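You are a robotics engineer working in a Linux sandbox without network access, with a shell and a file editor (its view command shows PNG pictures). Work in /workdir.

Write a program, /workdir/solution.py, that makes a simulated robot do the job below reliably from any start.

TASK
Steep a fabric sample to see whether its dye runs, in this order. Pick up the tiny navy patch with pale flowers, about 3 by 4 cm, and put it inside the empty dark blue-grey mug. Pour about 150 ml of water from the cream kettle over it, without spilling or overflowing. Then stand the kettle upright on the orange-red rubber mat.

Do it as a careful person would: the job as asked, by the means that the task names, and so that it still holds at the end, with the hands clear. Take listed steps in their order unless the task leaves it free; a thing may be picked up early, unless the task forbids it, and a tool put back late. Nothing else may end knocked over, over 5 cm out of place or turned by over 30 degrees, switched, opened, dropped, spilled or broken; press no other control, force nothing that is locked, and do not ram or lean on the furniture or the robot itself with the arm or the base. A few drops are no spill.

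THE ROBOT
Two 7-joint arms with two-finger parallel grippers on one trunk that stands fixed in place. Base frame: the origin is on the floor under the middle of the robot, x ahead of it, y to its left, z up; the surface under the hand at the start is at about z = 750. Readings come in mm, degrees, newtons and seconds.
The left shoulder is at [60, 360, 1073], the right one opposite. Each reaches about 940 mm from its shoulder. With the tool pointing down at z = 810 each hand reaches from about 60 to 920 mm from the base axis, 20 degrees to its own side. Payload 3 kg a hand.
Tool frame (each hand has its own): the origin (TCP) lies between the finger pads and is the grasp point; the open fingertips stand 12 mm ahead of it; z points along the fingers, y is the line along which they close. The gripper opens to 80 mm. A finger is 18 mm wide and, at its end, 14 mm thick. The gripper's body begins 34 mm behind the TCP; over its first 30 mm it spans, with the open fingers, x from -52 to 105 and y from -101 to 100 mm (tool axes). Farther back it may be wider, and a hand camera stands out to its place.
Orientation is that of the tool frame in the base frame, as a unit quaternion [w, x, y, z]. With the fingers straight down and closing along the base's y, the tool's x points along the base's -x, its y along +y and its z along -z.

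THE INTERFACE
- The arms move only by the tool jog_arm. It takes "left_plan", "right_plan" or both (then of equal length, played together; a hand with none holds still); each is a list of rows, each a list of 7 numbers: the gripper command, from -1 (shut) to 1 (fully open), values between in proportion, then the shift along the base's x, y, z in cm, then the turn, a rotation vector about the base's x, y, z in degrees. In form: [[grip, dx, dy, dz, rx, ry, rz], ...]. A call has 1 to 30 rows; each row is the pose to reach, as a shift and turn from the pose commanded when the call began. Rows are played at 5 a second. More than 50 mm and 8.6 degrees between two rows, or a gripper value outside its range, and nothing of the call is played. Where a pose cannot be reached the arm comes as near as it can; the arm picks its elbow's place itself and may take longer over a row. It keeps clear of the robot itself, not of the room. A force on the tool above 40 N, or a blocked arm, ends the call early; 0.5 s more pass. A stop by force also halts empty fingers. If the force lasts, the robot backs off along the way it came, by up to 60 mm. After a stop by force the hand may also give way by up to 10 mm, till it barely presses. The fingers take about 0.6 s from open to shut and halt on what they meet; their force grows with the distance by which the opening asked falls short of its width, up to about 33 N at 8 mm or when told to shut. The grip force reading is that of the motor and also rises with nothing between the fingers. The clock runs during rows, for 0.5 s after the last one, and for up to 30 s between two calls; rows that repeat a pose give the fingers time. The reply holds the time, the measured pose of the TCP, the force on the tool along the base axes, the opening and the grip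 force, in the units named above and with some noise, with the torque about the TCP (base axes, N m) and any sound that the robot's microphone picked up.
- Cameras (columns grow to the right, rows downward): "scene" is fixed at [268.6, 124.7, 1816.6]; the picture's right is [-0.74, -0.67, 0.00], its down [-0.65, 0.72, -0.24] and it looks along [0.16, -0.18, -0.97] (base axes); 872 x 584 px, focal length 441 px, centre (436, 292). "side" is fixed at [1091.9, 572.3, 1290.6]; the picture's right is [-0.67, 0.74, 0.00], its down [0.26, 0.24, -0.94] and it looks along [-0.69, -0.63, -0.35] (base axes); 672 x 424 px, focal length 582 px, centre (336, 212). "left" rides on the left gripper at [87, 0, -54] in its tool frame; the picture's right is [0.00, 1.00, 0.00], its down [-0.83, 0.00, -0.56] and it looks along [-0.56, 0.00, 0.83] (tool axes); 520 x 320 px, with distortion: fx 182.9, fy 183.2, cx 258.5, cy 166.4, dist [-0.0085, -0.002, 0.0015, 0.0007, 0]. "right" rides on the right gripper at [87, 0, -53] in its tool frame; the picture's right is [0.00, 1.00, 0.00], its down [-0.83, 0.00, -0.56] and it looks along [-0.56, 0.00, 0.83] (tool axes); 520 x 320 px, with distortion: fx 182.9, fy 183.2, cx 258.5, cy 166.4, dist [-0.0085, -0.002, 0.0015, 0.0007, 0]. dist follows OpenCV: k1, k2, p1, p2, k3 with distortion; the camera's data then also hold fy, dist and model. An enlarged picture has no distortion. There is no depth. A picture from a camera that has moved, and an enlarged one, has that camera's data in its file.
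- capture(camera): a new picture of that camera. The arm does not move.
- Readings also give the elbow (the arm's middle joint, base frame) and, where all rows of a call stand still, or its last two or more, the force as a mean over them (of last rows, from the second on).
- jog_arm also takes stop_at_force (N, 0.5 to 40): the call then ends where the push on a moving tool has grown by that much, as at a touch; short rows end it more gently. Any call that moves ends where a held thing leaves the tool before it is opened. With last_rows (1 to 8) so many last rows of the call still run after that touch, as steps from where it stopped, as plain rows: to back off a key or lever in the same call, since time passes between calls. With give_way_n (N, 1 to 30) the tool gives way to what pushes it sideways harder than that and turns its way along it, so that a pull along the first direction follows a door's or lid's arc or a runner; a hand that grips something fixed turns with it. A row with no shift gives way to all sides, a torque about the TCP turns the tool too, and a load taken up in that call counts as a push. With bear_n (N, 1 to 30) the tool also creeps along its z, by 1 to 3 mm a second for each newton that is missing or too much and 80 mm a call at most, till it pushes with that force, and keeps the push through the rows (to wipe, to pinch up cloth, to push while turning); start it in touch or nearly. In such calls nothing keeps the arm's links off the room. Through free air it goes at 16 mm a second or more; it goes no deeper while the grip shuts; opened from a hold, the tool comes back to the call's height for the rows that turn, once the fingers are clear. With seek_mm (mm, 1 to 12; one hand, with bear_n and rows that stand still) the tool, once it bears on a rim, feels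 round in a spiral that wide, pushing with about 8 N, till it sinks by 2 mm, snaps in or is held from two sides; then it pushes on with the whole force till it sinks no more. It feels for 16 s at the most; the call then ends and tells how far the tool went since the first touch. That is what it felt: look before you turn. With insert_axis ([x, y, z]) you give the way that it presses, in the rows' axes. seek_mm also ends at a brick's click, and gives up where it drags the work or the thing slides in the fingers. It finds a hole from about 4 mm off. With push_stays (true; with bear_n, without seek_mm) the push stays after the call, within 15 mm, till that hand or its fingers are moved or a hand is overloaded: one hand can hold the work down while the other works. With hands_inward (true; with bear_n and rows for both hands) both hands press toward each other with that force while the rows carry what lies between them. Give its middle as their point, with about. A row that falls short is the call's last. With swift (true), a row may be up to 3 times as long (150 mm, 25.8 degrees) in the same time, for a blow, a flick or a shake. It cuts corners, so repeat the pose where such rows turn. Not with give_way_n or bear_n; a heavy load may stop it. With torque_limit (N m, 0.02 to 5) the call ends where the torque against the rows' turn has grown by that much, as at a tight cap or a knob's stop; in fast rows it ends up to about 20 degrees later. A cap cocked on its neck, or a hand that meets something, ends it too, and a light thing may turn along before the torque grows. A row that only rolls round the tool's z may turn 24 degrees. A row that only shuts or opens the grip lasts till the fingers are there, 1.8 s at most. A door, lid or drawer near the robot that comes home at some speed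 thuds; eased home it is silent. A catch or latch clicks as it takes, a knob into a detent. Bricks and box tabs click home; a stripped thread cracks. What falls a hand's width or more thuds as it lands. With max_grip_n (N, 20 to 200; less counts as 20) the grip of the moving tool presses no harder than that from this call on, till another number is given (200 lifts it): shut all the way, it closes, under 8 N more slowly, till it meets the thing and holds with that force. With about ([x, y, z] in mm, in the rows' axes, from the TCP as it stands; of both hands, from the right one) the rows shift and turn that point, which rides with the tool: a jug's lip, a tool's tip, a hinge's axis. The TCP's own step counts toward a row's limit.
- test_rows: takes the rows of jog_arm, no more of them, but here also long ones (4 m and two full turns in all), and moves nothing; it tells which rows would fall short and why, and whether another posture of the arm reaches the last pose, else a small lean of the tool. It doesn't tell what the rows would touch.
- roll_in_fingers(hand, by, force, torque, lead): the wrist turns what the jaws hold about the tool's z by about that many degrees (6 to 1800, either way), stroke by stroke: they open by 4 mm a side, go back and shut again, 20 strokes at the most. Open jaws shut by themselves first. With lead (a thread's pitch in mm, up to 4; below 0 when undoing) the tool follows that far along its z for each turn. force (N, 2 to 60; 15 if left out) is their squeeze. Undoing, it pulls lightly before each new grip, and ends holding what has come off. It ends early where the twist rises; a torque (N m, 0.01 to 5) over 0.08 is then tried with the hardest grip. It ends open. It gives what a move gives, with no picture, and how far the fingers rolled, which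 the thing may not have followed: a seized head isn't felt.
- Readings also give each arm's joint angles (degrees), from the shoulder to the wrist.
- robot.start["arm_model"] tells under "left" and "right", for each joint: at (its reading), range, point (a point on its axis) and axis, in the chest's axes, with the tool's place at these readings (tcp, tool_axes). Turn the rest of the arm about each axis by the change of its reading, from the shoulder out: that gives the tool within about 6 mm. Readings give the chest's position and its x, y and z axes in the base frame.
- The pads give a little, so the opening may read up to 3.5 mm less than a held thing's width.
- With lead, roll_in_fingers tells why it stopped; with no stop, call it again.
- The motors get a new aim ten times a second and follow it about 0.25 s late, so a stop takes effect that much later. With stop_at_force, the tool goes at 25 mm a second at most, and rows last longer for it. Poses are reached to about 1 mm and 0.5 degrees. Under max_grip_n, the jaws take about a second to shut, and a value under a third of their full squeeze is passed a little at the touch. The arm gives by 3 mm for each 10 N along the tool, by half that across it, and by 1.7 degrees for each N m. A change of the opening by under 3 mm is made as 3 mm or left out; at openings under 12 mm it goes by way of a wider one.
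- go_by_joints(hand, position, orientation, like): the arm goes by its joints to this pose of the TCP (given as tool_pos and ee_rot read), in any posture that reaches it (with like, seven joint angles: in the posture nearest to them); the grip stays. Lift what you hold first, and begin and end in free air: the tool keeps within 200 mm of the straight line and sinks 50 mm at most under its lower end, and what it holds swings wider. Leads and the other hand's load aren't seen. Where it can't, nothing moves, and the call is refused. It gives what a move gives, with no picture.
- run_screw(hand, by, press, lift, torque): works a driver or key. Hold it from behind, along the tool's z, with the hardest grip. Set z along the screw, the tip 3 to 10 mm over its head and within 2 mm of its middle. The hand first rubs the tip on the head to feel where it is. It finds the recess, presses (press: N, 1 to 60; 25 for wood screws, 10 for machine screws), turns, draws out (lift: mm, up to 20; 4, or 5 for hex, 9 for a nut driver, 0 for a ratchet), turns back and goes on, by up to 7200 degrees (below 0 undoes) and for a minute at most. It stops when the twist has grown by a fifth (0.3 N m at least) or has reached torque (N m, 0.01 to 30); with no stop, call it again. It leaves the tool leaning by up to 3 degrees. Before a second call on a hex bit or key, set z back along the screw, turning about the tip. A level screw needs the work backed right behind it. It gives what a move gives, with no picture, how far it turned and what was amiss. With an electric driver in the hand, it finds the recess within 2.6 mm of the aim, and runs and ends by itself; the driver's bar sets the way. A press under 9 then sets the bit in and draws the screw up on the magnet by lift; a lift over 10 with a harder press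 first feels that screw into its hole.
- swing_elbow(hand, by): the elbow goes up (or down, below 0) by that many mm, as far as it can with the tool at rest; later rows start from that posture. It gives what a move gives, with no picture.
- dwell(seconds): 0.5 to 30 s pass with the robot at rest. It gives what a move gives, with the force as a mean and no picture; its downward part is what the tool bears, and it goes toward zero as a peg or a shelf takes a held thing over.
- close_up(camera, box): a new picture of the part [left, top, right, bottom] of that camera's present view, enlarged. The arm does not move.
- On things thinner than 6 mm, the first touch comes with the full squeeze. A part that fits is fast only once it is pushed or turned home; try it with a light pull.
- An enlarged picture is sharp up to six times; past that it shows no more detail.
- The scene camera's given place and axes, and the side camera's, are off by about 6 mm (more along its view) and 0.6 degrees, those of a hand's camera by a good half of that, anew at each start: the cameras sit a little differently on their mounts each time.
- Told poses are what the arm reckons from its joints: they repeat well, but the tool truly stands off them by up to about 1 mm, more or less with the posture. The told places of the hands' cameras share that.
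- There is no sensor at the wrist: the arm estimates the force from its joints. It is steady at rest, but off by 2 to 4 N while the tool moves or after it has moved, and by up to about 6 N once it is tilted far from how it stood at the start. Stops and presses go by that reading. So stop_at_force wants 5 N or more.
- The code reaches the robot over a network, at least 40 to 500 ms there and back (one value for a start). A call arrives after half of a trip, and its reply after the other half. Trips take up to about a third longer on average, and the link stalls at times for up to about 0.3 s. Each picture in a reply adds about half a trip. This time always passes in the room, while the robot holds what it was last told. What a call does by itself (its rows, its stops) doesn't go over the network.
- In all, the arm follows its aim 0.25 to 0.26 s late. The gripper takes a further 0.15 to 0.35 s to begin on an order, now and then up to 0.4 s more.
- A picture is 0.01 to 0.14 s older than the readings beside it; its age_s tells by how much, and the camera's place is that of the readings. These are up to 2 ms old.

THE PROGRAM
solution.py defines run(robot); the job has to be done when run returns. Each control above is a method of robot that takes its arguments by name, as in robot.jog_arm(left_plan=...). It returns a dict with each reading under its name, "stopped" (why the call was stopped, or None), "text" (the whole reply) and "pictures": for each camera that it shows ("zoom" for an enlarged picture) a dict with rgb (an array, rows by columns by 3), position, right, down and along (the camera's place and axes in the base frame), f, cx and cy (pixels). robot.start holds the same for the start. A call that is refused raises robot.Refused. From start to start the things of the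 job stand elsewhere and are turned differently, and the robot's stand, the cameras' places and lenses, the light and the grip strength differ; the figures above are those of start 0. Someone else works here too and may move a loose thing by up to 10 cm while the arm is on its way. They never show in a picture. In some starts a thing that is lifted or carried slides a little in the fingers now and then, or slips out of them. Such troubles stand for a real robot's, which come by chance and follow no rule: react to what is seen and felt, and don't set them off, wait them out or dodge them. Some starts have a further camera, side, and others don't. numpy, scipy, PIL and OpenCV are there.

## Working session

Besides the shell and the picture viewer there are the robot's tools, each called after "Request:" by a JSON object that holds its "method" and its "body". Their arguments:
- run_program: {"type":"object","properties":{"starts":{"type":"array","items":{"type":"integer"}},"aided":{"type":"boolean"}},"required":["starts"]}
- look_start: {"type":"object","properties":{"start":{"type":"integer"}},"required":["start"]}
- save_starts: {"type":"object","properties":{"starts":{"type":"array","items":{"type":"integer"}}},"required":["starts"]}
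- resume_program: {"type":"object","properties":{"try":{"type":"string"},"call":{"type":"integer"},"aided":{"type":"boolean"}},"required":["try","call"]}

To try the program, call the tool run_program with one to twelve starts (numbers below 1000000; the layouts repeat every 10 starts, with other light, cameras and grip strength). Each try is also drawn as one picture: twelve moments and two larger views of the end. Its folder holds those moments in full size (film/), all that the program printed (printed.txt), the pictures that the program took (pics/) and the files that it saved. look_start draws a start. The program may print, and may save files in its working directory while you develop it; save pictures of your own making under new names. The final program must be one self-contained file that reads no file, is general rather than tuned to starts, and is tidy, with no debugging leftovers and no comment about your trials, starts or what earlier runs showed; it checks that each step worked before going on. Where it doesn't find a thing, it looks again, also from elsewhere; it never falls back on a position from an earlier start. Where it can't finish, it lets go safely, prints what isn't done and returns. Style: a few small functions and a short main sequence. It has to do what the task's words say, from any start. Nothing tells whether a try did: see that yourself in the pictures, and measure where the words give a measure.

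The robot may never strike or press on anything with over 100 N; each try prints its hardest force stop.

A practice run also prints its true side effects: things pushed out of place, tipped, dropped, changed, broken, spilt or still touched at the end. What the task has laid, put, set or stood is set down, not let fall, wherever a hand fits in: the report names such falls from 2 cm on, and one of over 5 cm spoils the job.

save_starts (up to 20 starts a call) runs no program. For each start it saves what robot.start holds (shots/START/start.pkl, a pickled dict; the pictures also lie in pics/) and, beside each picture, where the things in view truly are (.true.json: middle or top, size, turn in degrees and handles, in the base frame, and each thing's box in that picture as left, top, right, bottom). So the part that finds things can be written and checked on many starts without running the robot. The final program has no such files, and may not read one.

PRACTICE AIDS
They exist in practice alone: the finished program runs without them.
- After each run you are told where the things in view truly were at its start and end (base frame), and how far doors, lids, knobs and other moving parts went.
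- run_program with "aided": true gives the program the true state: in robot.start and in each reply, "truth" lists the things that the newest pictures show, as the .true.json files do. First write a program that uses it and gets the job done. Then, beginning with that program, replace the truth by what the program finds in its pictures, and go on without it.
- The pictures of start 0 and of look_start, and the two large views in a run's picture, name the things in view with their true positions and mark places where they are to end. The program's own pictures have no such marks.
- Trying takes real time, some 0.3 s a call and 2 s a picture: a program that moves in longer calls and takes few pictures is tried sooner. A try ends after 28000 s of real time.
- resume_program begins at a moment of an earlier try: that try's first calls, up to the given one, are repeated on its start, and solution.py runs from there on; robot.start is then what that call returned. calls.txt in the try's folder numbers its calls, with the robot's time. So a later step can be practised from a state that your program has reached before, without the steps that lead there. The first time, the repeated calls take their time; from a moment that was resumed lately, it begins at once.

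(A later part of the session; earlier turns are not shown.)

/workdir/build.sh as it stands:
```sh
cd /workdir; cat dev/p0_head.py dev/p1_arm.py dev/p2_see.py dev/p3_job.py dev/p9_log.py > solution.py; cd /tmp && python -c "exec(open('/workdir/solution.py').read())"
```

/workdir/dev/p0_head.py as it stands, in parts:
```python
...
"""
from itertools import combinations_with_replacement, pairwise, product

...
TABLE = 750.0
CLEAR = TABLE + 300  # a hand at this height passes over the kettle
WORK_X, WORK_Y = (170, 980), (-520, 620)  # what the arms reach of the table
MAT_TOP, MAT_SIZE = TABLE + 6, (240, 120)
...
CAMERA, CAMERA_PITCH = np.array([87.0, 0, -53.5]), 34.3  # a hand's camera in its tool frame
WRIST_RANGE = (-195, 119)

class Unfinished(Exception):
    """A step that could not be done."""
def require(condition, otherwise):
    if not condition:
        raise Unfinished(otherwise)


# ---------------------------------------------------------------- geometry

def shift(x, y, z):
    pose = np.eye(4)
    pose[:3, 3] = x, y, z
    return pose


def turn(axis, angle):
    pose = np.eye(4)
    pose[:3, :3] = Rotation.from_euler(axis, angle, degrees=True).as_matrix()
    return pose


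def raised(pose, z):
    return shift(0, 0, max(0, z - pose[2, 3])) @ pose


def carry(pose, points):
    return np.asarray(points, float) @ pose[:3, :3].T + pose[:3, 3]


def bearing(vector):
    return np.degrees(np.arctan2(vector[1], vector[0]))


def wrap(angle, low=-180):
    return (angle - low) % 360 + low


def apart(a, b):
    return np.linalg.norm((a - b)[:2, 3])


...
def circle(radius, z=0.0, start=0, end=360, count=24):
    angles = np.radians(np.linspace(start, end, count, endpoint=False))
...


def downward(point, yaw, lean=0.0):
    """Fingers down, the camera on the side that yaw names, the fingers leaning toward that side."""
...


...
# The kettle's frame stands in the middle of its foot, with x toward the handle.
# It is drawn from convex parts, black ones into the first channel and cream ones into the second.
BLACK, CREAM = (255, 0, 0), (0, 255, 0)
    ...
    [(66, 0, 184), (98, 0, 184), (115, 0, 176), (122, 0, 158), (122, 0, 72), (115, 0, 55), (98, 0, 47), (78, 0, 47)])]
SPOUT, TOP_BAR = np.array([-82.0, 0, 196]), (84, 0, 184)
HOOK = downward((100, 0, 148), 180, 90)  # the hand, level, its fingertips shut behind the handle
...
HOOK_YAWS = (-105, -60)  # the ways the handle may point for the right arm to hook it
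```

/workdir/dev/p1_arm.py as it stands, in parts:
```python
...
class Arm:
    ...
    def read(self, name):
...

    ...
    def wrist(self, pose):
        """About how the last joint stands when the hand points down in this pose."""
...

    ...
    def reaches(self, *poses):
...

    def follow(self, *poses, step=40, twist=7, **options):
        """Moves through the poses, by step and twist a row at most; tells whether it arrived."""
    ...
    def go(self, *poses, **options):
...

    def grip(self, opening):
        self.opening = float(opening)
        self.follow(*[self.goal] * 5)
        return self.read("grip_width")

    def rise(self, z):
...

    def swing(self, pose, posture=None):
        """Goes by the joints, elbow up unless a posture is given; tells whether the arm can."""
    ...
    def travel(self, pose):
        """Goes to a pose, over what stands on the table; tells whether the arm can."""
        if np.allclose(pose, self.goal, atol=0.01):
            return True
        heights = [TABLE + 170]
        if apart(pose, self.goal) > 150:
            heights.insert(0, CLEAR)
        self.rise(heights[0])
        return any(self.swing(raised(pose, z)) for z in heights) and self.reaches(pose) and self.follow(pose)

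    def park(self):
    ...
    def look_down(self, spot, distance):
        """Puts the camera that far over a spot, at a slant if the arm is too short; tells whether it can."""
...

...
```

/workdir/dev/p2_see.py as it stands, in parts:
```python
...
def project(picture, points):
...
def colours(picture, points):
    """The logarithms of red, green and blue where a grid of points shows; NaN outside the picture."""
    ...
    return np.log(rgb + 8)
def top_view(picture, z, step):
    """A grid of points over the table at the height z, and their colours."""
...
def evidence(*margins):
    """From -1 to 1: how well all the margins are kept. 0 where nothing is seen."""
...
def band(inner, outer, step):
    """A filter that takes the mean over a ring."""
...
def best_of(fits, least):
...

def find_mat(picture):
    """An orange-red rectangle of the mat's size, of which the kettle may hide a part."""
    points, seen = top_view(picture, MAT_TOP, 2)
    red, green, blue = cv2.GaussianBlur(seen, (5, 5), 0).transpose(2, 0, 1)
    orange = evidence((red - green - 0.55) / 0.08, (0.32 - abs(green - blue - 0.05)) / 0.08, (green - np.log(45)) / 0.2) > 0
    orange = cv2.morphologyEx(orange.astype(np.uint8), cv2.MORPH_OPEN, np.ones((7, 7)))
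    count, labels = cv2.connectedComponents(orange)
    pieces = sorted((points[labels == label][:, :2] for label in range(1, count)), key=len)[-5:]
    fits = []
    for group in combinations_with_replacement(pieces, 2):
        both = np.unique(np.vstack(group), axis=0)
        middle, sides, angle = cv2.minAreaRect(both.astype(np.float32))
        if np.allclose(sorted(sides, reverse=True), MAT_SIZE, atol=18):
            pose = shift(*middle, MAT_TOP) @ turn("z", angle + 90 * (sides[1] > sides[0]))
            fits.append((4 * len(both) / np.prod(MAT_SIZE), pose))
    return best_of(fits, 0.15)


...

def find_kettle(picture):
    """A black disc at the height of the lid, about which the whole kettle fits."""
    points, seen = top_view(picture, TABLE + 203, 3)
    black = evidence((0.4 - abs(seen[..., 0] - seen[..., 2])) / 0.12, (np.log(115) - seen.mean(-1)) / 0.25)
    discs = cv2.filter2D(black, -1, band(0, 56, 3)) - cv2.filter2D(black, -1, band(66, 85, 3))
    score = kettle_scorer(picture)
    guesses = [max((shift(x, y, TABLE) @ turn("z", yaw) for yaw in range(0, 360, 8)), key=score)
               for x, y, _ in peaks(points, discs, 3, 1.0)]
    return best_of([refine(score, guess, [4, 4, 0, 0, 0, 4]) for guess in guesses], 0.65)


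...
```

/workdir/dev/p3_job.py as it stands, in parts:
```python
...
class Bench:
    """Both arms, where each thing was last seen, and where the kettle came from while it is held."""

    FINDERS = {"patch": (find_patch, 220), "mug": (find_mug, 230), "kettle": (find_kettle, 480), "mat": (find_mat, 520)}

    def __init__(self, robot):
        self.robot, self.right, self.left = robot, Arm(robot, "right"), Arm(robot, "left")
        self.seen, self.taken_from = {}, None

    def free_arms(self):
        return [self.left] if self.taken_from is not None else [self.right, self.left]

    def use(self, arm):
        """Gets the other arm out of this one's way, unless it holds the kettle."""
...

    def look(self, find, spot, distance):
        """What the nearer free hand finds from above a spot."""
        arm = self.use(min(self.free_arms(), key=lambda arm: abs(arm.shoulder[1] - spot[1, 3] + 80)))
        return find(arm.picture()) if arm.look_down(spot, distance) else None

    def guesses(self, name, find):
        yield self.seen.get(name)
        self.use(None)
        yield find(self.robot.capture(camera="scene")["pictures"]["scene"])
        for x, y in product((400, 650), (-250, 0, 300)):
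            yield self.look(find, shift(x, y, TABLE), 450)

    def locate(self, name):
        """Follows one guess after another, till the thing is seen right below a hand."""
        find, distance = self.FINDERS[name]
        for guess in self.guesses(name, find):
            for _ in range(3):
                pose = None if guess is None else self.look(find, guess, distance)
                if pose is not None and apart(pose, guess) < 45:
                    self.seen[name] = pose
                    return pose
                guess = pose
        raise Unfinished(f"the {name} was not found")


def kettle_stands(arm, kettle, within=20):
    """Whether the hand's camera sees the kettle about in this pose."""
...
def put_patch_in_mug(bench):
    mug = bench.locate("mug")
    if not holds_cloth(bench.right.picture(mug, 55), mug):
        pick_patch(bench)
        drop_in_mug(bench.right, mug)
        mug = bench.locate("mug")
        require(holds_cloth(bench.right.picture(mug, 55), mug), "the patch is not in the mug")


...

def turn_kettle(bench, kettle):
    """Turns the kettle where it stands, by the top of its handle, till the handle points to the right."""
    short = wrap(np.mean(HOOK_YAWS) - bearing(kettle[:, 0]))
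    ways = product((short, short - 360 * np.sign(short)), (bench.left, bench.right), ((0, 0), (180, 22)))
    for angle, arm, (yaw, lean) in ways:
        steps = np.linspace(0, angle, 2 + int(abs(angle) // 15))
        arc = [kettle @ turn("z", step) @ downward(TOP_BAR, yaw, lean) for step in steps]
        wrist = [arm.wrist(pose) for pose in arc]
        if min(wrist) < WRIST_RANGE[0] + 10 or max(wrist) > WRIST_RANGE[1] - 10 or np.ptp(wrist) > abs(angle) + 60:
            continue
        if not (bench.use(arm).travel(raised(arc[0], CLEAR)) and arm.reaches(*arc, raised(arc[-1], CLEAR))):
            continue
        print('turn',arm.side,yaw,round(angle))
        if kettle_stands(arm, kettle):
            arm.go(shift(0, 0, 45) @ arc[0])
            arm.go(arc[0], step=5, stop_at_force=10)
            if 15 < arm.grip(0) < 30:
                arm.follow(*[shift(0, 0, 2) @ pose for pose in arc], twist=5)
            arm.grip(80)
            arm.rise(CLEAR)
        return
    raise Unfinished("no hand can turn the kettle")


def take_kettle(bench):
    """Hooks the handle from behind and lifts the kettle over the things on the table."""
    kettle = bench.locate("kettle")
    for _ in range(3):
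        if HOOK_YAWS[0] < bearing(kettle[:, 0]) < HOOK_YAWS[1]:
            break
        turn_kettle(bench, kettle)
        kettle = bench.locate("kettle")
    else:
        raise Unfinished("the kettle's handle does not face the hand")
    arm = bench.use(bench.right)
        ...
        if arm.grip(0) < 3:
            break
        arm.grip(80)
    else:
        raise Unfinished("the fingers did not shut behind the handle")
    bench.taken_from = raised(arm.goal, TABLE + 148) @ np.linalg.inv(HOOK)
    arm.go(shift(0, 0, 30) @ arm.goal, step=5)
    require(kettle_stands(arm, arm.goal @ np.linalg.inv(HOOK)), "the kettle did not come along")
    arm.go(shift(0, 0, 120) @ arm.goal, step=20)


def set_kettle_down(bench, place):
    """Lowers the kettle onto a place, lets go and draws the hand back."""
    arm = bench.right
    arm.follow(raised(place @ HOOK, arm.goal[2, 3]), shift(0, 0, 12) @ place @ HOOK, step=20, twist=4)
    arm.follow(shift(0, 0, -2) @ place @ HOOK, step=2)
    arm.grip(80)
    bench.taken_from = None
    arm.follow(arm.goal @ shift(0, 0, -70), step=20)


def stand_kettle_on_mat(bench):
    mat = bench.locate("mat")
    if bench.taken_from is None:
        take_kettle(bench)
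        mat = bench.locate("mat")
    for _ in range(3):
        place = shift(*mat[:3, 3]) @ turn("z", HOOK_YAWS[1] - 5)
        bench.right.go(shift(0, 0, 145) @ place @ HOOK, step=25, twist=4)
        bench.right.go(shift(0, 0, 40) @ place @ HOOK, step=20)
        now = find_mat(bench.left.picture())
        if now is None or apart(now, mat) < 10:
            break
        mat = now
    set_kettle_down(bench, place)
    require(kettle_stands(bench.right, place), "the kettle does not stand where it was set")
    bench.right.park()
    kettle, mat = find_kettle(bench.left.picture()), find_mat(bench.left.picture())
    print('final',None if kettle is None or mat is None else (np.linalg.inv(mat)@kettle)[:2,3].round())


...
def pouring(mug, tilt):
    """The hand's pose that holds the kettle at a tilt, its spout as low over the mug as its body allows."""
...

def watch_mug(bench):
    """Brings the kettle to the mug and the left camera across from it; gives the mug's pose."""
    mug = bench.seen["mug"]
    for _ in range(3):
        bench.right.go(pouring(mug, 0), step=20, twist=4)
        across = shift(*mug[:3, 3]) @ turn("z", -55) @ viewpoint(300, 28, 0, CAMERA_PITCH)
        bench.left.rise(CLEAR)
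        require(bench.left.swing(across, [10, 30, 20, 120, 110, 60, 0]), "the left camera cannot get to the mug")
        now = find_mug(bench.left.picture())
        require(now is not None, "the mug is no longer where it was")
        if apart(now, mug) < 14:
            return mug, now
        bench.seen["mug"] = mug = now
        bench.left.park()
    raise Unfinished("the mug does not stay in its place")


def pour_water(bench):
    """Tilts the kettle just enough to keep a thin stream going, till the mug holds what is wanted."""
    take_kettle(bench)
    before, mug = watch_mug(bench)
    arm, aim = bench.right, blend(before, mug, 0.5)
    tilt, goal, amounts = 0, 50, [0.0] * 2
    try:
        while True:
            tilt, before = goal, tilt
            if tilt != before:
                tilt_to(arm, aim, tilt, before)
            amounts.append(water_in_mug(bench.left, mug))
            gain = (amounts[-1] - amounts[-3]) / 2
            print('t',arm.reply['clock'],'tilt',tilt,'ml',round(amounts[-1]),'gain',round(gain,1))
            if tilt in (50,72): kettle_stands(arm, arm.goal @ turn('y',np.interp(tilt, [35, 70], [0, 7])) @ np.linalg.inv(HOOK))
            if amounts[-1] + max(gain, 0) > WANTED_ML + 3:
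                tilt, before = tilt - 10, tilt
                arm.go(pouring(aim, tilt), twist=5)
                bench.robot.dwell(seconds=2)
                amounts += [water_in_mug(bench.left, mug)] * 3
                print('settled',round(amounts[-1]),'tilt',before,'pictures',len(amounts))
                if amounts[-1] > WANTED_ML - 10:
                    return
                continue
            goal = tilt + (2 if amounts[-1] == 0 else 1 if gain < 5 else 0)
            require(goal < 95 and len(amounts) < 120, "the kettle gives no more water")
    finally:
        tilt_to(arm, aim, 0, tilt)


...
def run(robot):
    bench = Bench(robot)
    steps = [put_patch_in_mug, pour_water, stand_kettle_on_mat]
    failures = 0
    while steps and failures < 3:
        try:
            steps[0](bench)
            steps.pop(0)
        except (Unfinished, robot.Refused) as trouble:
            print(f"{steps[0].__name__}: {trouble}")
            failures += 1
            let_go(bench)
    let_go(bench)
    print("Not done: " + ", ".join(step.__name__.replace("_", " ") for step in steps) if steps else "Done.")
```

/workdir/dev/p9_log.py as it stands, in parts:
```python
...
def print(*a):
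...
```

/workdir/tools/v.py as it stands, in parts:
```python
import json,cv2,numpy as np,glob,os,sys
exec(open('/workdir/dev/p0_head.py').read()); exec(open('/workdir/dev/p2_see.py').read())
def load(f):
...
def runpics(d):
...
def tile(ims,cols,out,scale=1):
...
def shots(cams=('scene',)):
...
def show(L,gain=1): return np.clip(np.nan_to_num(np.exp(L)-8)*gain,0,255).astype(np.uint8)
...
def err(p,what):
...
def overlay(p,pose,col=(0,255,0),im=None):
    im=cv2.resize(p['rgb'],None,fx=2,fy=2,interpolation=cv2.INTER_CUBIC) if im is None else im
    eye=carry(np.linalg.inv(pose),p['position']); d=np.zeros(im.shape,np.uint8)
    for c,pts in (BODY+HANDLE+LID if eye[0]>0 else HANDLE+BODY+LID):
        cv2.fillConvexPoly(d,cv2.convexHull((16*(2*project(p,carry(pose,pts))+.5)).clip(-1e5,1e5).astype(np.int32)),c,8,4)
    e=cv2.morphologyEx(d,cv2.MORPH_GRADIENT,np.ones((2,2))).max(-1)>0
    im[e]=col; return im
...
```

View /workdir/view/a.png

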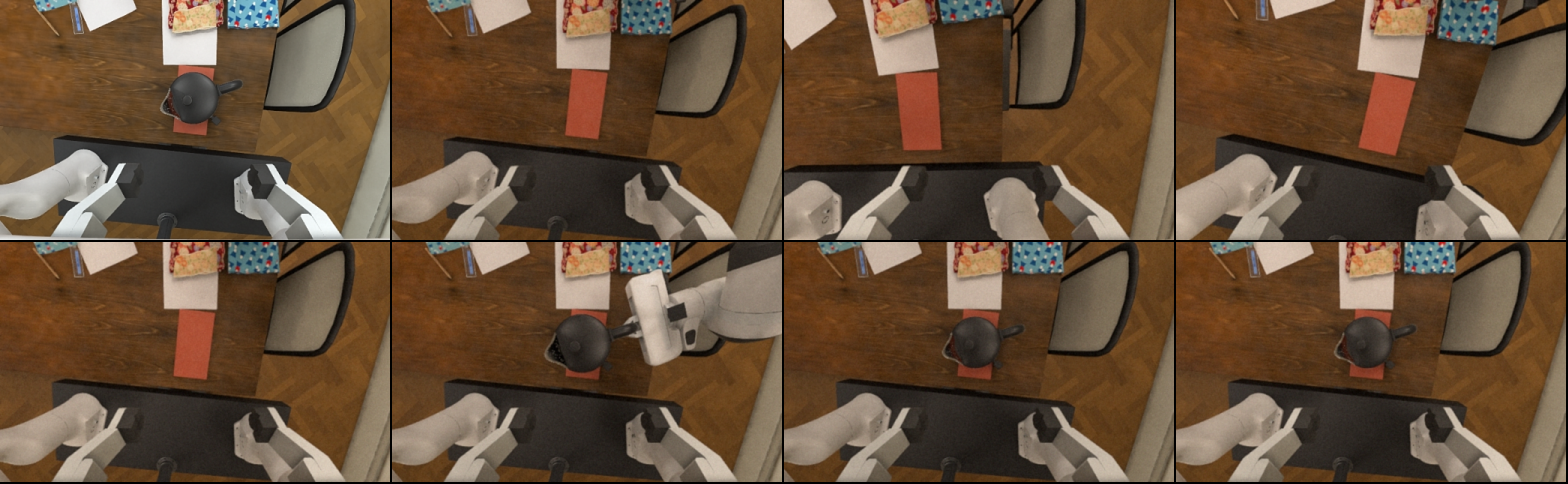

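```bash
cd /workdir && python - <<'EOF'
def sub(f,*pairs):
    s=open(f).read()
    for a,b in pairs:
        if isinstance(a,tuple):
            i=s.index(a[0]); j=s.index(a[1],i) if a[1] else len(s); s=s[:i]+b+s[j:]
        else:
            assert a in s,a
            s=s.replace(a,b)
    open(f,'w').write(s)
open('tools/sub.py','w').write('''def sub(f,*pairs):
    s=open(f).read()
    for a,b in pairs:
        if isinstance(a,tuple):
            i=s.index(a[0]); j=s.index(a[1],i) if a[1] else len(s); s=s[:i]+b+s[j:]
        else:
            assert a in s,a
            s=s.replace(a,b)
    open(f,'w').write(s)
''')
sub('dev/p0_head.py',
("combinations_with_replacement, pairwise, product","pairwise, product, takewhile"),
(("# It is drawn from","SPOUT, TOP_BAR"),'''# It is drawn from convex parts, in one channel each for black, for cream and for the air beside the handle.
BLACK, CREAM, AIR = (255, 0, 0), (0, 255, 0), (0, 0, 255)
BALL = np.vstack([circle(np.cos(a), np.sin(a), count=10) for a in np.radians([-70, -35, 0, 35, 70])])
BARS = list(pairwise([(66, 0, 184), (98, 0, 184), (115, 0, 176), (122, 0, 158),
                      (122, 0, 72), (115, 0, 55), (98, 0, 47), (78, 0, 47)]))
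HALO = [(AIR, np.vstack([20 * BALL + a, 20 * BALL + b])) for a, b in BARS[:3]]
HANDLE = [(BLACK, np.vstack([11.5 * BALL + a, 11.5 * BALL + b])) for a, b in BARS]
BODY = [(BLACK, np.vstack([circle(78, 0), circle(78, 17)])), (CREAM, np.vstack([circle(76, 17), circle(60, 192)]))]
LID = [(BLACK, np.vstack([circle(60, 197), circle(60, 201), circle(35, 208), (-78, -5, 196), (-78, 5, 196)])),
       (BLACK, np.vstack([circle(12, 222), circle(10, 229), circle(5, 208)]) - [18, 0, 0])]
'''))
sub('dev/p1_arm.py',
('''        return any(self.swing(raised(pose, z)) for z in heights) and self.reaches(pose) and self.follow(pose)
''','''        if not any(self.swing(raised(pose, z)) for z in heights):
            return False
        return np.allclose(pose, self.goal) or self.reaches(pose) and self.follow(pose)
'''),("[self.goal] * 5","[self.goal] * 3"))
sub('dev/p2_see.py',
(("def find_mat(","def find_kettle("),'''def orange(seen):
    red, green, blue = np.moveaxis(seen, -1, 0)
    return (red - green > 0.4) & (red - 2 * green + blue > 0.12)


def find_mat(picture):
    """An orange-red rectangle of the mat's size. Its x is its long side."""
    points, seen = top_view(picture, MAT_TOP, 2)
    mask = cv2.morphologyEx(orange(cv2.blur(seen, (3, 3))).astype(np.uint8), cv2.MORPH_OPEN, np.ones((15, 15)))
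    fits = []
    for outline in cv2.findContours(mask, cv2.RETR_EXTERNAL, cv2.CHAIN_APPROX_NONE)[0]:
        middle, sides, angle = cv2.minAreaRect(2 * outline)
        if np.allclose(sorted(sides, reverse=True), MAT_SIZE, atol=18):
            pose = shift(*points[0, 0] + [*middle, 0]) @ turn("z", angle + 90 * (sides[1] > sides[0]))
            fits.append((cv2.contourArea(2 * outline) / np.prod(sides), pose))
    return best_of(fits, 0.6)


def mat_lies(picture, mat):
    """Whether the mat's corners show in this pose; one may be hidden."""
    corners = [circle(4, count=8) + [x * 108, y * 48, 0] for x, y in product((-1, 1), repeat=2)]
    shown = orange(colours(picture, carry(mat, corners))).mean(axis=1)
    print('   corners',shown)
    return np.sum(shown > 0.5) >= 3


def black(seen):
    return evidence((0.4 - abs(seen[..., 0] - seen[..., 2])) / 0.12, (np.log(115) - seen.mean(-1)) / 0.25)


def kettle_scorer(picture):
    """A function that tells how well the kettle's black and cream parts fit the picture in a given pose."""
    seen = np.log(cv2.GaussianBlur(picture["rgb"].astype(np.float32), (3, 3), 0) + 8)
    cream = evidence((0.6 - seen[..., 0] + seen[..., 2]) / 0.12, (seen.mean(-1) - np.log(75)) / 0.25)
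    wanted = np.dstack([black(seen), cream, -0.6 * black(seen)])

    def score(pose):
        behind = carry(np.linalg.inv(pose), picture["position"])[0] > 0
        drawn = np.zeros(wanted.shape, np.uint8)
        for colour, corners in HALO + (BODY + HANDLE if behind else HANDLE + BODY) + LID:
            hull = cv2.convexHull((16 * project(picture, carry(pose, corners))).clip(-1e5, 1e5).astype(np.int32))
            cv2.fillConvexPoly(drawn, hull, colour, cv2.LINE_AA, 4)
        return np.vdot(drawn, wanted) / max(1, drawn.sum())
    return score


'''),
('''    black = evidence((0.4 - abs(seen[..., 0] - seen[..., 2])) / 0.12, (np.log(115) - seen.mean(-1)) / 0.25)
    discs = cv2.filter2D(black, -1, band(0, 56, 3)) - cv2.filter2D(black, -1, band(66, 85, 3))
''','''    discs = np.subtract(*(cv2.filter2D(black(seen), -1, band(*radii, 3)) for radii in ((0, 56), (66, 85))))
'''),("[4, 4, 0, 0, 0, 4]) for guess in guesses], 0.65)","[4, 4, 0, 0, 0, 4]) for guess in guesses], 0.55)"))
sub('dev/p3_job.py',
('"mat": (find_mat, 520)}','"mat": (find_mat, 450)}'),
(("    def look(self","    def locate("),'''    def look(self, find, spot, distance):
        """What the nearer free hand finds from above a spot. It stays well above a kettle that is held."""
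        arm = self.use(min(self.free_arms(), key=lambda arm: abs(arm.shoulder[1] - spot[1, 3] + 80)))
        distance = distance if self.taken_from is None else 620
        return find(arm.picture()) if arm.look_down(spot, distance) else None

    def survey(self):
        """Notes where the scene camera sees the things, with the free arms out of its view."""
        self.use(None)
        picture = self.robot.capture(camera="scene")["pictures"]["scene"]
        self.seen.update({name: pose for name, (find, _) in self.FINDERS.items() if (pose := find(picture)) is not None})

    def guesses(self, name, find):
        yield self.seen.pop(name, None)
        self.survey()
        yield self.seen.pop(name, None)
        for x, y in product((400, 650), (-250, 0, 300)):
            yield self.look(find, shift(x, y, TABLE), 450)

'''),
(("def turn_kettle(","def take_kettle("),'''def turn_kettle(bench, kettle):
    """Turns the kettle where it stands, by the top of its handle, as far toward HOOK_YAWS as a hand can."""
    angle = wrap(np.mean(HOOK_YAWS) - bearing(kettle[:, 0]))
    angles, strokes = np.linspace(0, angle, 3 + int(abs(angle) // 10)), []
    for (yaw, lean), arm in product(((0, 0), (180, 22)), (bench.left, bench.right)):
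        arc = [kettle @ turn("z", step) @ downward(TOP_BAR, yaw, lean) for step in angles]
        strokes.append((arm, list(takewhile(lambda pose: WRIST_RANGE[0] < arm.wrist(pose) < WRIST_RANGE[1], arc))))
    for arm, arc in sorted(strokes, key=lambda stroke: -len(stroke[1])):
        if len(arc) > 2 and bench.use(arm).travel(raised(arc[0], CLEAR)):
            while len(arc) > 2 and not arm.reaches(*arc, raised(arc[-1], CLEAR)):
                del arc[-2:]
            if len(arc) > 2:
                break
    else:
        raise Unfinished("no hand can turn the kettle")
    print('turn',arm.side,round(bearing(arc[0][:,0])-bearing(kettle[:,0])),round(angle),round(angles[len(arc)-1]))
    arm.grip(80)
    if kettle_stands(arm, kettle):
        arm.go(shift(0, 0, 45) @ arc[0])
        arm.go(arc[0], step=5, stop_at_force=10)
        if 15 < arm.grip(0) < 30:
            arm.follow(*[shift(0, 0, 2) @ pose for pose in arc], twist=5)
        arm.grip(80)
        arm.rise(CLEAR)


'''),
("    for _ in range(3):\n        if HOOK_YAWS","    for _ in range(5):\n        if HOOK_YAWS"),
("    arm.go(shift(0, 0, 120) @ arm.goal, step=20)\n","    arm.go(raised(arm.goal, CARRY), step=20)\n"),
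('''    arm.follow(raised(place @ HOOK, arm.goal[2, 3]), shift(0, 0, 12) @ place @ HOOK, step=20, twist=4)
''','''    if apart(arm.goal, place @ HOOK) > 30:
        arm.follow(raised(arm.goal, CARRY), raised(place @ HOOK, CARRY), step=20, twist=4)
    arm.follow(shift(0, 0, 12) @ place @ HOOK, step=20)
'''),
("    bench.taken_from = None\n    arm.follow","    bench.seen[\"kettle\"], bench.taken_from = place, None\n    arm.follow"),
(("def stand_kettle_on_mat(","# -------"),'''def stand_kettle_on_mat(bench):
    if bench.taken_from is None:
        take_kettle(bench)
    mat = bench.locate("mat")
    place = shift(*mat[:3, 3]) @ turn("z", HOOK_YAWS[1] - 5)
    bench.right.go(raised(bench.right.goal, CARRY), raised(place @ HOOK, CARRY), step=25, twist=4)
    bench.right.go(shift(0, 0, 20) @ place @ HOOK, step=20)
    require(mat_lies(bench.left.picture(), mat), "the mat is no longer where it was")
    set_kettle_down(bench, place)
    require(kettle_stands(bench.right, place) and mat_lies(bench.left.picture(), mat), "the kettle is not on the mat")


'''),
('''def watch_mug(bench):
    """Brings the kettle to the mug and the left camera across from it; gives the mug's pose."""
    mug = bench.seen["mug"]
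''','''def watch_mug(bench, mug):
    """Brings the kettle to the mug and the left camera across from it; gives the mug as before and as now seen."""
'''),
("        bench.right.go(pouring(mug, 0), step=20, twist=4)\n","        bench.right.go(raised(pouring(mug, 0), CARRY), step=20, twist=4)\n"),
("    take_kettle(bench)\n    before, mug = watch_mug(bench)\n","    mug = bench.locate(\"mug\")\n    take_kettle(bench)\n    before, mug = watch_mug(bench, mug)\n"),
("            if tilt in (50,72): kettle_stands(arm, arm.goal @ turn('y',np.interp(tilt, [35, 70], [0, 7])) @ np.linalg.inv(HOOK))\n","            if tilt in (50,72): arm.picture()\n"),
("failures < 3","failures < 5"),
)
sub('dev/p0_head.py',("WRIST_RANGE = (-195, 119)","WRIST_RANGE = (-185, 109)  # the last joint's, less a margin"),
("WORK_X, WORK_Y","CARRY = TABLE + 320  # the hand's height with the kettle, whose foot then passes over the pen cup\nWORK_X, WORK_Y"))
sub('tools/v.py',("BODY+HANDLE+LID if eye[0]>0 else HANDLE+BODY+LID","HALO+(BODY+HANDLE+LID if eye[0]>0 else HANDLE+BODY+LID)"))
EOF
sh build.sh; cat > /tmp/t.py <<'EOF'
exec(open('/workdir/tools/v.py').read())
print(' | '.join(err(p,'mat') for p in shots()))
for r in sorted(glob.glob('runs/01*')+glob.glob('runs/009*')):
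    for p in runpics(r):
        if ('take_kettle' in p['who'] and 'locate' in p['who']) or (p['cam']=='right' and 1225<p['position'][2]<1235): print(r[-2:],p['cam'],err(p,'kettle'))
        if 'stand_k' in p['who'] and 'locate' in p['who']: print(r[-2:],p['cam'],err(p,'mat'))
EOF
python /tmp/t.py
```

```text
mat 2,-2,0 [0.98] | mat MISS [] | mat -12,6,0 [1.0] | mat -8,1,2 [0.75] | mat 13,13,0 [0.85] | mat 0,-11,0 [0.69] | mat -7,-9,0 [0.75] | mat MISS [] | mat MISS [] | mat 12,-10,0 [0.97] | mat MISS [] | mat 7,4,0 [0.99] | mat 8,-16,0 [0.94] | mat -0,-8,0 [0.98] | mat 10,-19,0 [0.99] | mat MISS [] | mat -14,8,0 [1.0] | mat 3,-11,0 [0.99] | mat 5,7,0 [0.99] | mat 15,11,0 [0.99]
20 right ket 2,-0,0 [0.87]
22 right ket -2,8,0 [0.74]
20 scene ket 5,8,-1 [0.83, 0.44, -0.14]
20 left ket 4,-2,1 [0.81]
20 left ket 4,-2,0 [0.8]
20 left ket 4,-2,0 [0.81]
23 scene ket 2,-4,-2 [0.77, -0.29]
23 left ket 3,-2,-1 [0.7]
23 left ket 2,-1,1 [0.77]
23 scene mat -1,-6,0 [0.98]
23 left mat 3,-5,0 [0.97]
24 scene ket 8,-0,-1 [0.73, -0.31]
24 left ket 1,-2,0 [0.7, 0.17]
24 left ket -1,2,1 [0.67, 0.19]
24 scene mat 7,1,-1 [0.97]
24 left mat 1,1,0 [0.99]
24 left mat 1,1,0 [0.99]
24 left mat 1,1,0 [0.99]
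24 left mat 1,1,0 [0.99]
29 scene ket -18,-3,170 [0.89]
29 left ket -5,3,1 [0.83, 0.63, 0.5]
29 left ket -5,2,1 [0.84, 0.6, 0.51]
29 left ket -4,3,1 [0.85, 0.6, 0.51]
```

```bash
cd /workdir && cat > /tmp/t.py <<'EOF'
exec(open('/workdir/tools/v.py').read())
S=shots(); ims=[]
for k in (1,7,8,10,15):
    pts,seen=top_view(S[k],MAT_TOP,2); m=orange(cv2.blur(seen,(3,3)))
    ims+= [show(seen)[130:330,:260],(m*255).astype(np.uint8)[130:330,:260]]
for p in runpics('runs/010_start29'):
    if p['cam']=='left': ims.append(cv2.resize(overlay(p,find_kettle(p))[120:520,260:780],(260,200),interpolation=cv2.INTER_AREA)); break
tile(ims,6,'view/a.png',1)
EOF
python /tmp/t.py
```

```text
(no output)
```

View /workdir/view/a.png

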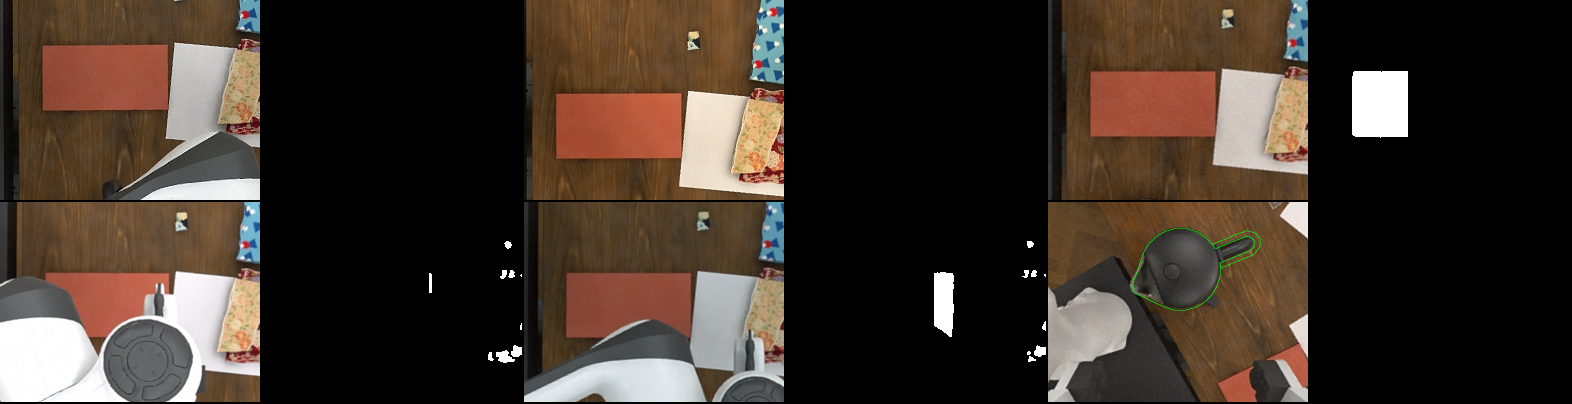

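```bash
cd /workdir && python - <<'EOF'
exec(open('tools/sub.py').read())
sub('dev/p2_see.py',("cv2.morphologyEx(orange(cv2.blur(seen, (3, 3))).astype(np.uint8), cv2.MORPH_OPEN, np.ones((15, 15)))","cv2.morphologyEx(cv2.medianBlur(orange(seen).astype(np.uint8), 5), cv2.MORPH_OPEN, np.ones((15, 15)))"))
EOF
sh build.sh; python -c "
exec(open('/workdir/tools/v.py').read())
print(' | '.join(err(p,'mat') for p in shots()))"
cat > tools/brief.sh <<'EOF'
# short digest of run logs
for d in "$@"; do echo "== $d"; grep -h 'FIND\|stands\|cloth\|corners\|REFUSED\|stopped\|^turn\|settled\|Done\|Not done\|^[a-z_]*: ' $d/log.txt | grep -v 'changed by as much' | sed -e 's/^ *//' -e 's/FIND //' -e 's/ err None//' -e 's/\.0\([],]\)/\1/g' -e 's/  */ /g' -e 's/, /,/g' | cut -c1-${W:-150} | paste -sd'|' ; done
EOF
```

```text
mat 2,-1,0 [0.99] | mat 9,5,-1 [0.98] | mat -12,7,0 [0.99] | mat -9,3,0 [0.76] | mat 13,13,0 [0.85] | mat 0,-11,0 [0.69] | mat -8,-9,0 [0.75] | mat -11,1,0 [0.98] | mat 9,7,0 [1.0] | mat 12,-11,-1 [0.97] | mat MISS [] | mat 7,4,0 [0.99] | mat 8,-15,-1 [0.94] | mat 0,-8,0 [1.0] | mat 11,-19,0 [0.99] | mat 9,5,0 [0.84] | mat -13,8,0 [0.99] | mat 3,-11,0 [1.0] | mat 4,6,0 [0.98] | mat 15,11,0 [0.99]
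```

Request:
{"method": "run_program", "body": {"starts": [30,39,35,36,37,38]}}

```text
start 30: the program ran to its end; ended at 229 s after 168 calls; force stops 0; side effects: none; picture: runs/011_start30/film.png
truly, at the start (base frame, mm): navy floral patch middle [519.0, -230.0, 753.0], its own corners [[530.0, -249.0, 752.0], [510.0, -248.0, 751.0], [507.0, -234.0, 754.0], [527.0, -248.0, 753.0]], 63% lying open; grey mug middle [787.0, -143.0, 801.0], turned -80.0 degrees; kettle middle [390.0, 260.0, 848.0], turned 120.0 degrees; iron rest top [370.0, -60.0, 756.0], turned -90.0 degrees; kettle lid middle [404.0, 236.0, 949.0], turned to -0.0 degrees (shut 0.0, open 82.0); glue brush middle [764.0, 141.0, 828.0], turned -148.0 degrees; black pen middle [756.0, 134.0, 821.0], turned -146.0 degrees; thick grey marker middle [772.0, 149.0, 818.0], turned -146.0 degrees; black pen middle [767.0, 115.0, 814.0], turned -146.0 degrees; white fabric pen middle [783.0, 163.0, 818.0], turned -146.0 degrees; pen cup middle [783.0, 136.0, 820.0], turned -160.0 degrees; glue brush middle [794.0, 119.0, 828.0], turned -146.0 degrees; grey marker middle [789.0, 141.0, 819.0], turned -146.0 degrees; grey brush pen middle [789.0, 110.0, 816.0], turned -146.0 degrees; white fineliner middle [794.0, 159.0, 813.0], turned -147.0 degrees; green felt pen middle [806.0, 122.0, 817.0], turned -146.0 degrees
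truly, at the end (base frame, mm): navy floral patch middle [782.0, -122.0, 764.0], its own corners [[799.0, -133.0, 763.0], [790.0, -138.0, 758.0], [782.0, -127.0, 760.0], [793.0, -136.0, 770.0]], 37% lying open; grey mug middle [787.0, -143.0, 801.0], turned -80.0 degrees; kettle middle [391.0, -85.0, 854.0], turned -66.0 degrees; iron rest top [370.0, -60.0, 756.0], turned -90.0 degrees
truly, parts that move: kettle lid turns from 0 (shut) to 82 (open) degrees: -0 at the start, -0 to -0 on the way, -0 at the end; kettle switch turns from 0 (shut) to 14 (open) degrees: -0 at the start, -0 to -0 on the way, 0 at the end
turn left 0 157 129
turn right 0 27 27
settled 156 tilt 83 pictures 37
Done.

start 39: the program ran to its end; ended at 194 s after 153 calls; force stops 0; side effects: none; picture: runs/011_start39/film.png
truly, at the start (base frame, mm): navy floral patch middle [520.0, -180.0, 753.0], its own corners [[530.0, -199.0, 752.0], [510.0, -198.0, 751.0], [507.0, -183.0, 754.0], [527.0, -198.0, 753.0]], 63% lying open; grey mug middle [787.0, -93.0, 801.0], turned -80.0 degrees; kettle middle [321.0, 371.0, 848.0], turned -7.0 degrees; iron rest top [370.0, -10.0, 756.0], turned -90.0 degrees; kettle lid middle [293.0, 375.0, 949.0], turned to -0.0 degrees (shut 0.0, open 82.0); blue mountain fabric middle [697.0, -177.0, 755.0], its own corners [[766.0, -251.0, 751.0], [661.0, -279.0, 751.0], [630.0, -104.0, 760.0], [768.0, -244.0, 760.0]], 28% lying open; glue brush middle [764.0, 192.0, 828.0], turned -148.0 degrees; black pen middle [756.0, 184.0, 821.0], turned -146.0 degrees; thick grey marker middle [772.0, 199.0, 818.0], turned -146.0 degrees; white fabric pen middle [783.0, 214.0, 818.0], turned -146.0 degrees; pen cup middle [783.0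, 186.0, 820.0], turned -160.0 degrees; grey marker middle [788.0, 191.0, 819.0], turned -146.0 degrees; glue brush middle [794.0, 169.0, 828.0], turned -146.0 degrees; white fineliner middle [794.0, 209.0, 813.0], turned -147.0 degrees; black pen middle [767.0, 165.0, 814.0], turned -146.0 degrees
truly, at the end (base frame, mm): navy floral patch middle [782.0, -71.0, 764.0], its own corners [[801.0, -76.0, 758.0], [797.0, -82.0, 758.0], [784.0, -78.0, 762.0], [799.0, -76.0, 768.0]], 36% lying open; grey mug middle [787.0, -93.0, 801.0], turned -80.0 degrees; kettle middle [384.0, -38.0, 854.0], turned -65.0 degrees; iron rest top [370.0, -10.0, 756.0], turned -90.0 degrees
truly, parts that move: kettle lid turns from 0 (shut) to 82 (open) degrees: -0 at the start, -0 to -0 on the way, -0 at the end; kettle switch turns from 0 (shut) to 14 (open) degrees: -0 at the start, -0 to -0 on the way, 0 at the end
turn left 180 -77 -77
settled 151 tilt 83 pictures 38
Done.

start 35: the program ran to its end; ended at 266 s after 131 calls; force stops 0; side effects: patch navy is still touched; picture: runs/011_start35/film.png
truly, at the start (base frame, mm): navy floral patch middle [520.0, -230.0, 753.0], its own corners [[530.0, -249.0, 752.0], [510.0, -248.0, 751.0], [507.0, -233.0, 754.0], [527.0, -248.0, 753.0]], 63% lying open; grey mug middle [787.0, -143.0, 801.0], turned -80.0 degrees; kettle middle [373.0, 355.0, 848.0], turned -178.0 degrees; iron rest top [370.0, -60.0, 756.0], turned -90.0 degrees; kettle lid middle [401.0, 355.0, 949.0], turned to -0.0 degrees (shut 0.0, open 82.0); glue brush middle [764.0, 142.0, 828.0], turned -148.0 degrees; black pen middle [756.0, 134.0, 821.0], turned -146.0 degrees; thick grey marker middle [772.0, 149.0,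 818.0], turned -146.0 degrees; white fabric pen middle [783.0, 164.0, 818.0], turned -146.0 degrees; pen cup middle [783.0, 136.0, 820.0], turned -160.0 degrees; black pen middle [767.0, 115.0, 814.0], turned -146.0 degrees; grey marker middle [788.0, 141.0, 819.0], turned -146.0 degrees; glue brush middle [794.0, 119.0, 828.0], turned -146.0 degrees; white fineliner middle [794.0, 159.0, 813.0], turned -147.0 degrees; grey brush pen middle [789.0, 110.0, 816.0], turned -146.0 degrees; black pen middle [809.0, 144.0, 815.0], turned -146.0 degrees
truly, at the end (base frame, mm): navy floral patch middle [372.0, -540.0, 1194.0], its own corners [[357.0, -546.0, 1182.0], [358.0, -537.0, 1183.0], [367.0, -539.0, 1191.0], [353.0, -544.0, 1197.0]], 16% lying open; grey mug middle [787.0, -143.0, 801.0], turned -80.0 degrees; kettle middle [373.0, 355.0, 848.0], turned -178.0 degrees; iron rest top [370.0, -60.0, 756.0], turned -90.0 degrees; kettle lid middle [401.0, 355.0, 949.0], turned to -0.0 degrees (shut 0.0, open 82.0); kettle switch middle [345.0, 450.0, 772.0], turned to -0.0 degrees (shut 0.0, open 14.0)
truly, parts that move: kettle lid turns from 0 (shut) to 82 (open) degrees: -0 at the start, -0 to -0 on the way, -0 at the end; kettle switch turns from 0 (shut) to 14 (open) degrees: -0 at the start, -0 to -0 on the way, -0 at the end
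put_patch_in_mug: the mug is no longer where it was
put_patch_in_mug: the patch was not found
put_patch_in_mug: the patch was not found
put_patch_in_mug: the patch was not found
put_patch_in_mug: the patch was not found
Not done: put patch in mug, pour water, stand kettle on mat

start 36: the program ran to its end; ended at 200 s after 141 calls; force stops 0; side effects: none; picture: runs/011_start36/film.png
truly, at the start (base frame, mm): navy floral patch middle [520.0, -180.0, 753.0], its own corners [[530.0, -199.0, 752.0], [510.0, -198.0, 751.0], [507.0, -184.0, 754.0], [527.0, -198.0, 753.0]], 63% lying open; grey mug middle [787.0, -93.0, 801.0], turned -80.0 degrees; kettle middle [432.0, 338.0, 848.0], turned -101.0 degrees; iron rest top [370.0, -10.0, 756.0], turned -90.0 degrees; kettle lid middle [438.0, 365.0, 949.0], turned to -0.0 degrees (shut 0.0, open 82.0); glue brush middle [764.0, 191.0, 828.0], turned -148.0 degrees; black pen middle [756.0, 184.0, 821.0], turned -146.0 degrees; thick grey marker middle [772.0, 199.0, 818.0], turned -146.0 degrees; white fabric pen middle [783.0, 213.0, 818.0], turned -146.0 degrees; black pen middle [767.0, 165.0, 814.0], turned -146.0 degrees; pen cup middle [783.0, 186.0, 820.0], turned -160.0 degrees; grey marker middle [789.0, 191.0, 819.0], turned -146.0 degrees; glue brush middle [794.0, 169.0, 828.0], turned -146.0 degrees; white fineliner middle [794.0, 209.0, 813.0], turned -147.0 degrees; grey brush pen middle [789.0, 160.0, 816.0], turned -146.0 degrees; black pen middle [809.0, 193.0, 815.0], turned -146.0 degrees
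truly, at the end (base frame, mm): navy floral patch middle [779.0, -75.0, 764.0], its own corners [[798.0, -81.0, 763.0], [794.0, -84.0, 757.0], [781.0, -79.0, 758.0], [792.0, -88.0, 768.0]], 43% lying open; grey mug middle [787.0, -93.0, 801.0], turned -80.0 degrees; kettle middle [389.0, -40.0, 854.0], turned -65.0 degrees; iron rest top [370.0, -10.0, 756.0], turned -90.0 degrees
truly, parts that move: kettle lid turns from 0 (shut) to 82 (open) degrees: -0 at the start, -0 to -0 on the way, -0 at the end; kettle switch turns from 0 (shut) to 14 (open) degrees: -0 at the start, -0 to -0 on the way, 0 at the end
settled 148 tilt 83 pictures 40
Done.

start 37: the program ran to its end; ended at 191 s after 151 calls; force stops 0; side effects: none; picture: runs/011_start37/film.png
truly, at the start (base frame, mm): navy floral patch middle [520.0, -180.0, 753.0], its own corners [[530.0, -199.0, 752.0], [510.0, -198.0, 751.0], [507.0, -184.0, 754.0], [527.0, -198.0, 753.0]], 63% lying open; grey mug middle [787.0, -93.0, 801.0], turned -80.0 degrees; kettle middle [426.0, 308.0, 848.0], turned -114.0 degrees; iron rest top [370.0, -10.0, 756.0], turned -90.0 degrees; kettle lid middle [438.0, 333.0, 949.0], turned to -0.0 degrees (shut 0.0, open 82.0); glue brush middle [764.0, 191.0, 828.0], turned -148.0 degrees; black pen middle [756.0, 184.0, 821.0], turned -146.0 degrees; black pen middle [767.0, 165.0, 814.0], turned -146.0 degrees; thick grey marker middle [772.0, 199.0, 818.0], turned -146.0 degrees; pen cup middle [783.0, 186.0, 820.0], turned -160.0 degrees; glue brush middle [794.0, 169.0, 828.0], turned -146.0 degrees; white fabric pen middle [783.0, 213.0, 818.0], turned -146.0 degrees; grey marker middle [789.0, 191.0, 819.0], turned -146.0 degrees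; grey brush pen middle [789.0, 160.0, 816.0], turned -146.0 degrees; white fineliner middle [794.0, 209.0, 813.0], turned -147.0 degrees; orange floral fabric middle [644.0, 15.0, 765.0], its own corners [[707.0, -51.0, 761.0], [629.0, -63.0, 763.0], [605.0, 23.0, 764.0], [706.0, -50.0, 763.0]], 58% lying open
truly, at the end (base frame, mm): navy floral patch middle [790.0, -70.0, 764.0], its own corners [[807.0, -80.0, 764.0], [803.0, -82.0, 757.0], [792.0, -74.0, 758.0], [800.0, -87.0, 767.0]], 43% lying open; grey mug middle [787.0, -93.0, 801.0], turned -80.0 degrees; kettle middle [386.0, -36.0, 854.0], turned -66.0 degrees; iron rest top [370.0, -10.0, 756.0], turned -90.0 degrees
truly, parts that move: kettle lid turns from 0 (shut) to 82 (open) degrees: -0 at the start, -0 to -0 on the way, -0 at the end; kettle switch turns from 0 (shut) to 14 (open) degrees: -0 at the start, -0 to -0 on the way, 0 at the end
turn right 0 30 30
settled 166 tilt 82 pictures 37
Done.

start 38: the program ran to its end; ended at 195 s after 151 calls; force stops 0; side effects: none; picture: runs/011_start38/film.png
truly, at the start (base frame, mm): navy floral patch middle [519.0, -230.0, 753.0], its own corners [[530.0, -249.0, 752.0], [510.0, -248.0, 751.0], [507.0, -234.0, 754.0], [527.0, -248.0, 753.0]], 63% lying open; grey mug middle [787.0, -143.0, 801.0], turned -80.0 degrees; kettle middle [327.0, 200.0, 848.0], turned -167.0 degrees; iron rest top [370.0, -60.0, 756.0], turned -90.0 degrees; kettle lid middle [355.0, 206.0, 949.0], turned to -0.0 degrees (shut 0.0, open 82.0); glue brush middle [764.0, 141.0, 828.0], turned -148.0 degrees; black pen middle [756.0, 134.0, 821.0], turned -146.0 degrees; silicone iron rest middle [370.0, -60.0, 753.0], turned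 -90.0 degrees; thick grey marker middle [772.0, 149.0, 818.0], turned -146.0 degrees; glue brush middle [794.0, 119.0, 828.0], turned -146.0 degrees; white fabric pen middle [783.0, 163.0, 818.0], turned -146.0 degrees; black pen middle [767.0, 115.0, 814.0], turned -146.0 degrees; pen cup middle [783.0, 136.0, 820.0], turned -160.0 degrees; grey marker middle [789.0, 141.0, 819.0], turned -146.0 degrees; grey brush pen middle [789.0, 110.0, 816.0], turned -146.0 degrees; white fineliner middle [794.0, 159.0, 813.0], turned -147.0 degrees
truly, at the end (base frame, mm): navy floral patch middle [781.0, -125.0, 764.0], its own corners [[799.0, -135.0, 763.0], [793.0, -138.0, 757.0], [783.0, -129.0, 759.0], [792.0, -140.0, 768.0]], 42% lying open; grey mug middle [787.0, -143.0, 801.0], turned -80.0 degrees; kettle middle [382.0, -95.0, 854.0], turned -66.0 degrees; iron rest top [370.0, -60.0, 756.0], turned -90.0 degrees
truly, parts that move: kettle lid turns from 0 (shut) to 82 (open) degrees: -0 at the start, -0 to -0 on the way, -0 at the end; kettle switch turns from 0 (shut) to 14 (open) degrees: -0 at the start, -0 to -0 on the way, 0 at the end
turn right 0 83 83
settled 156 tilt 83 pictures 37
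Done.
```

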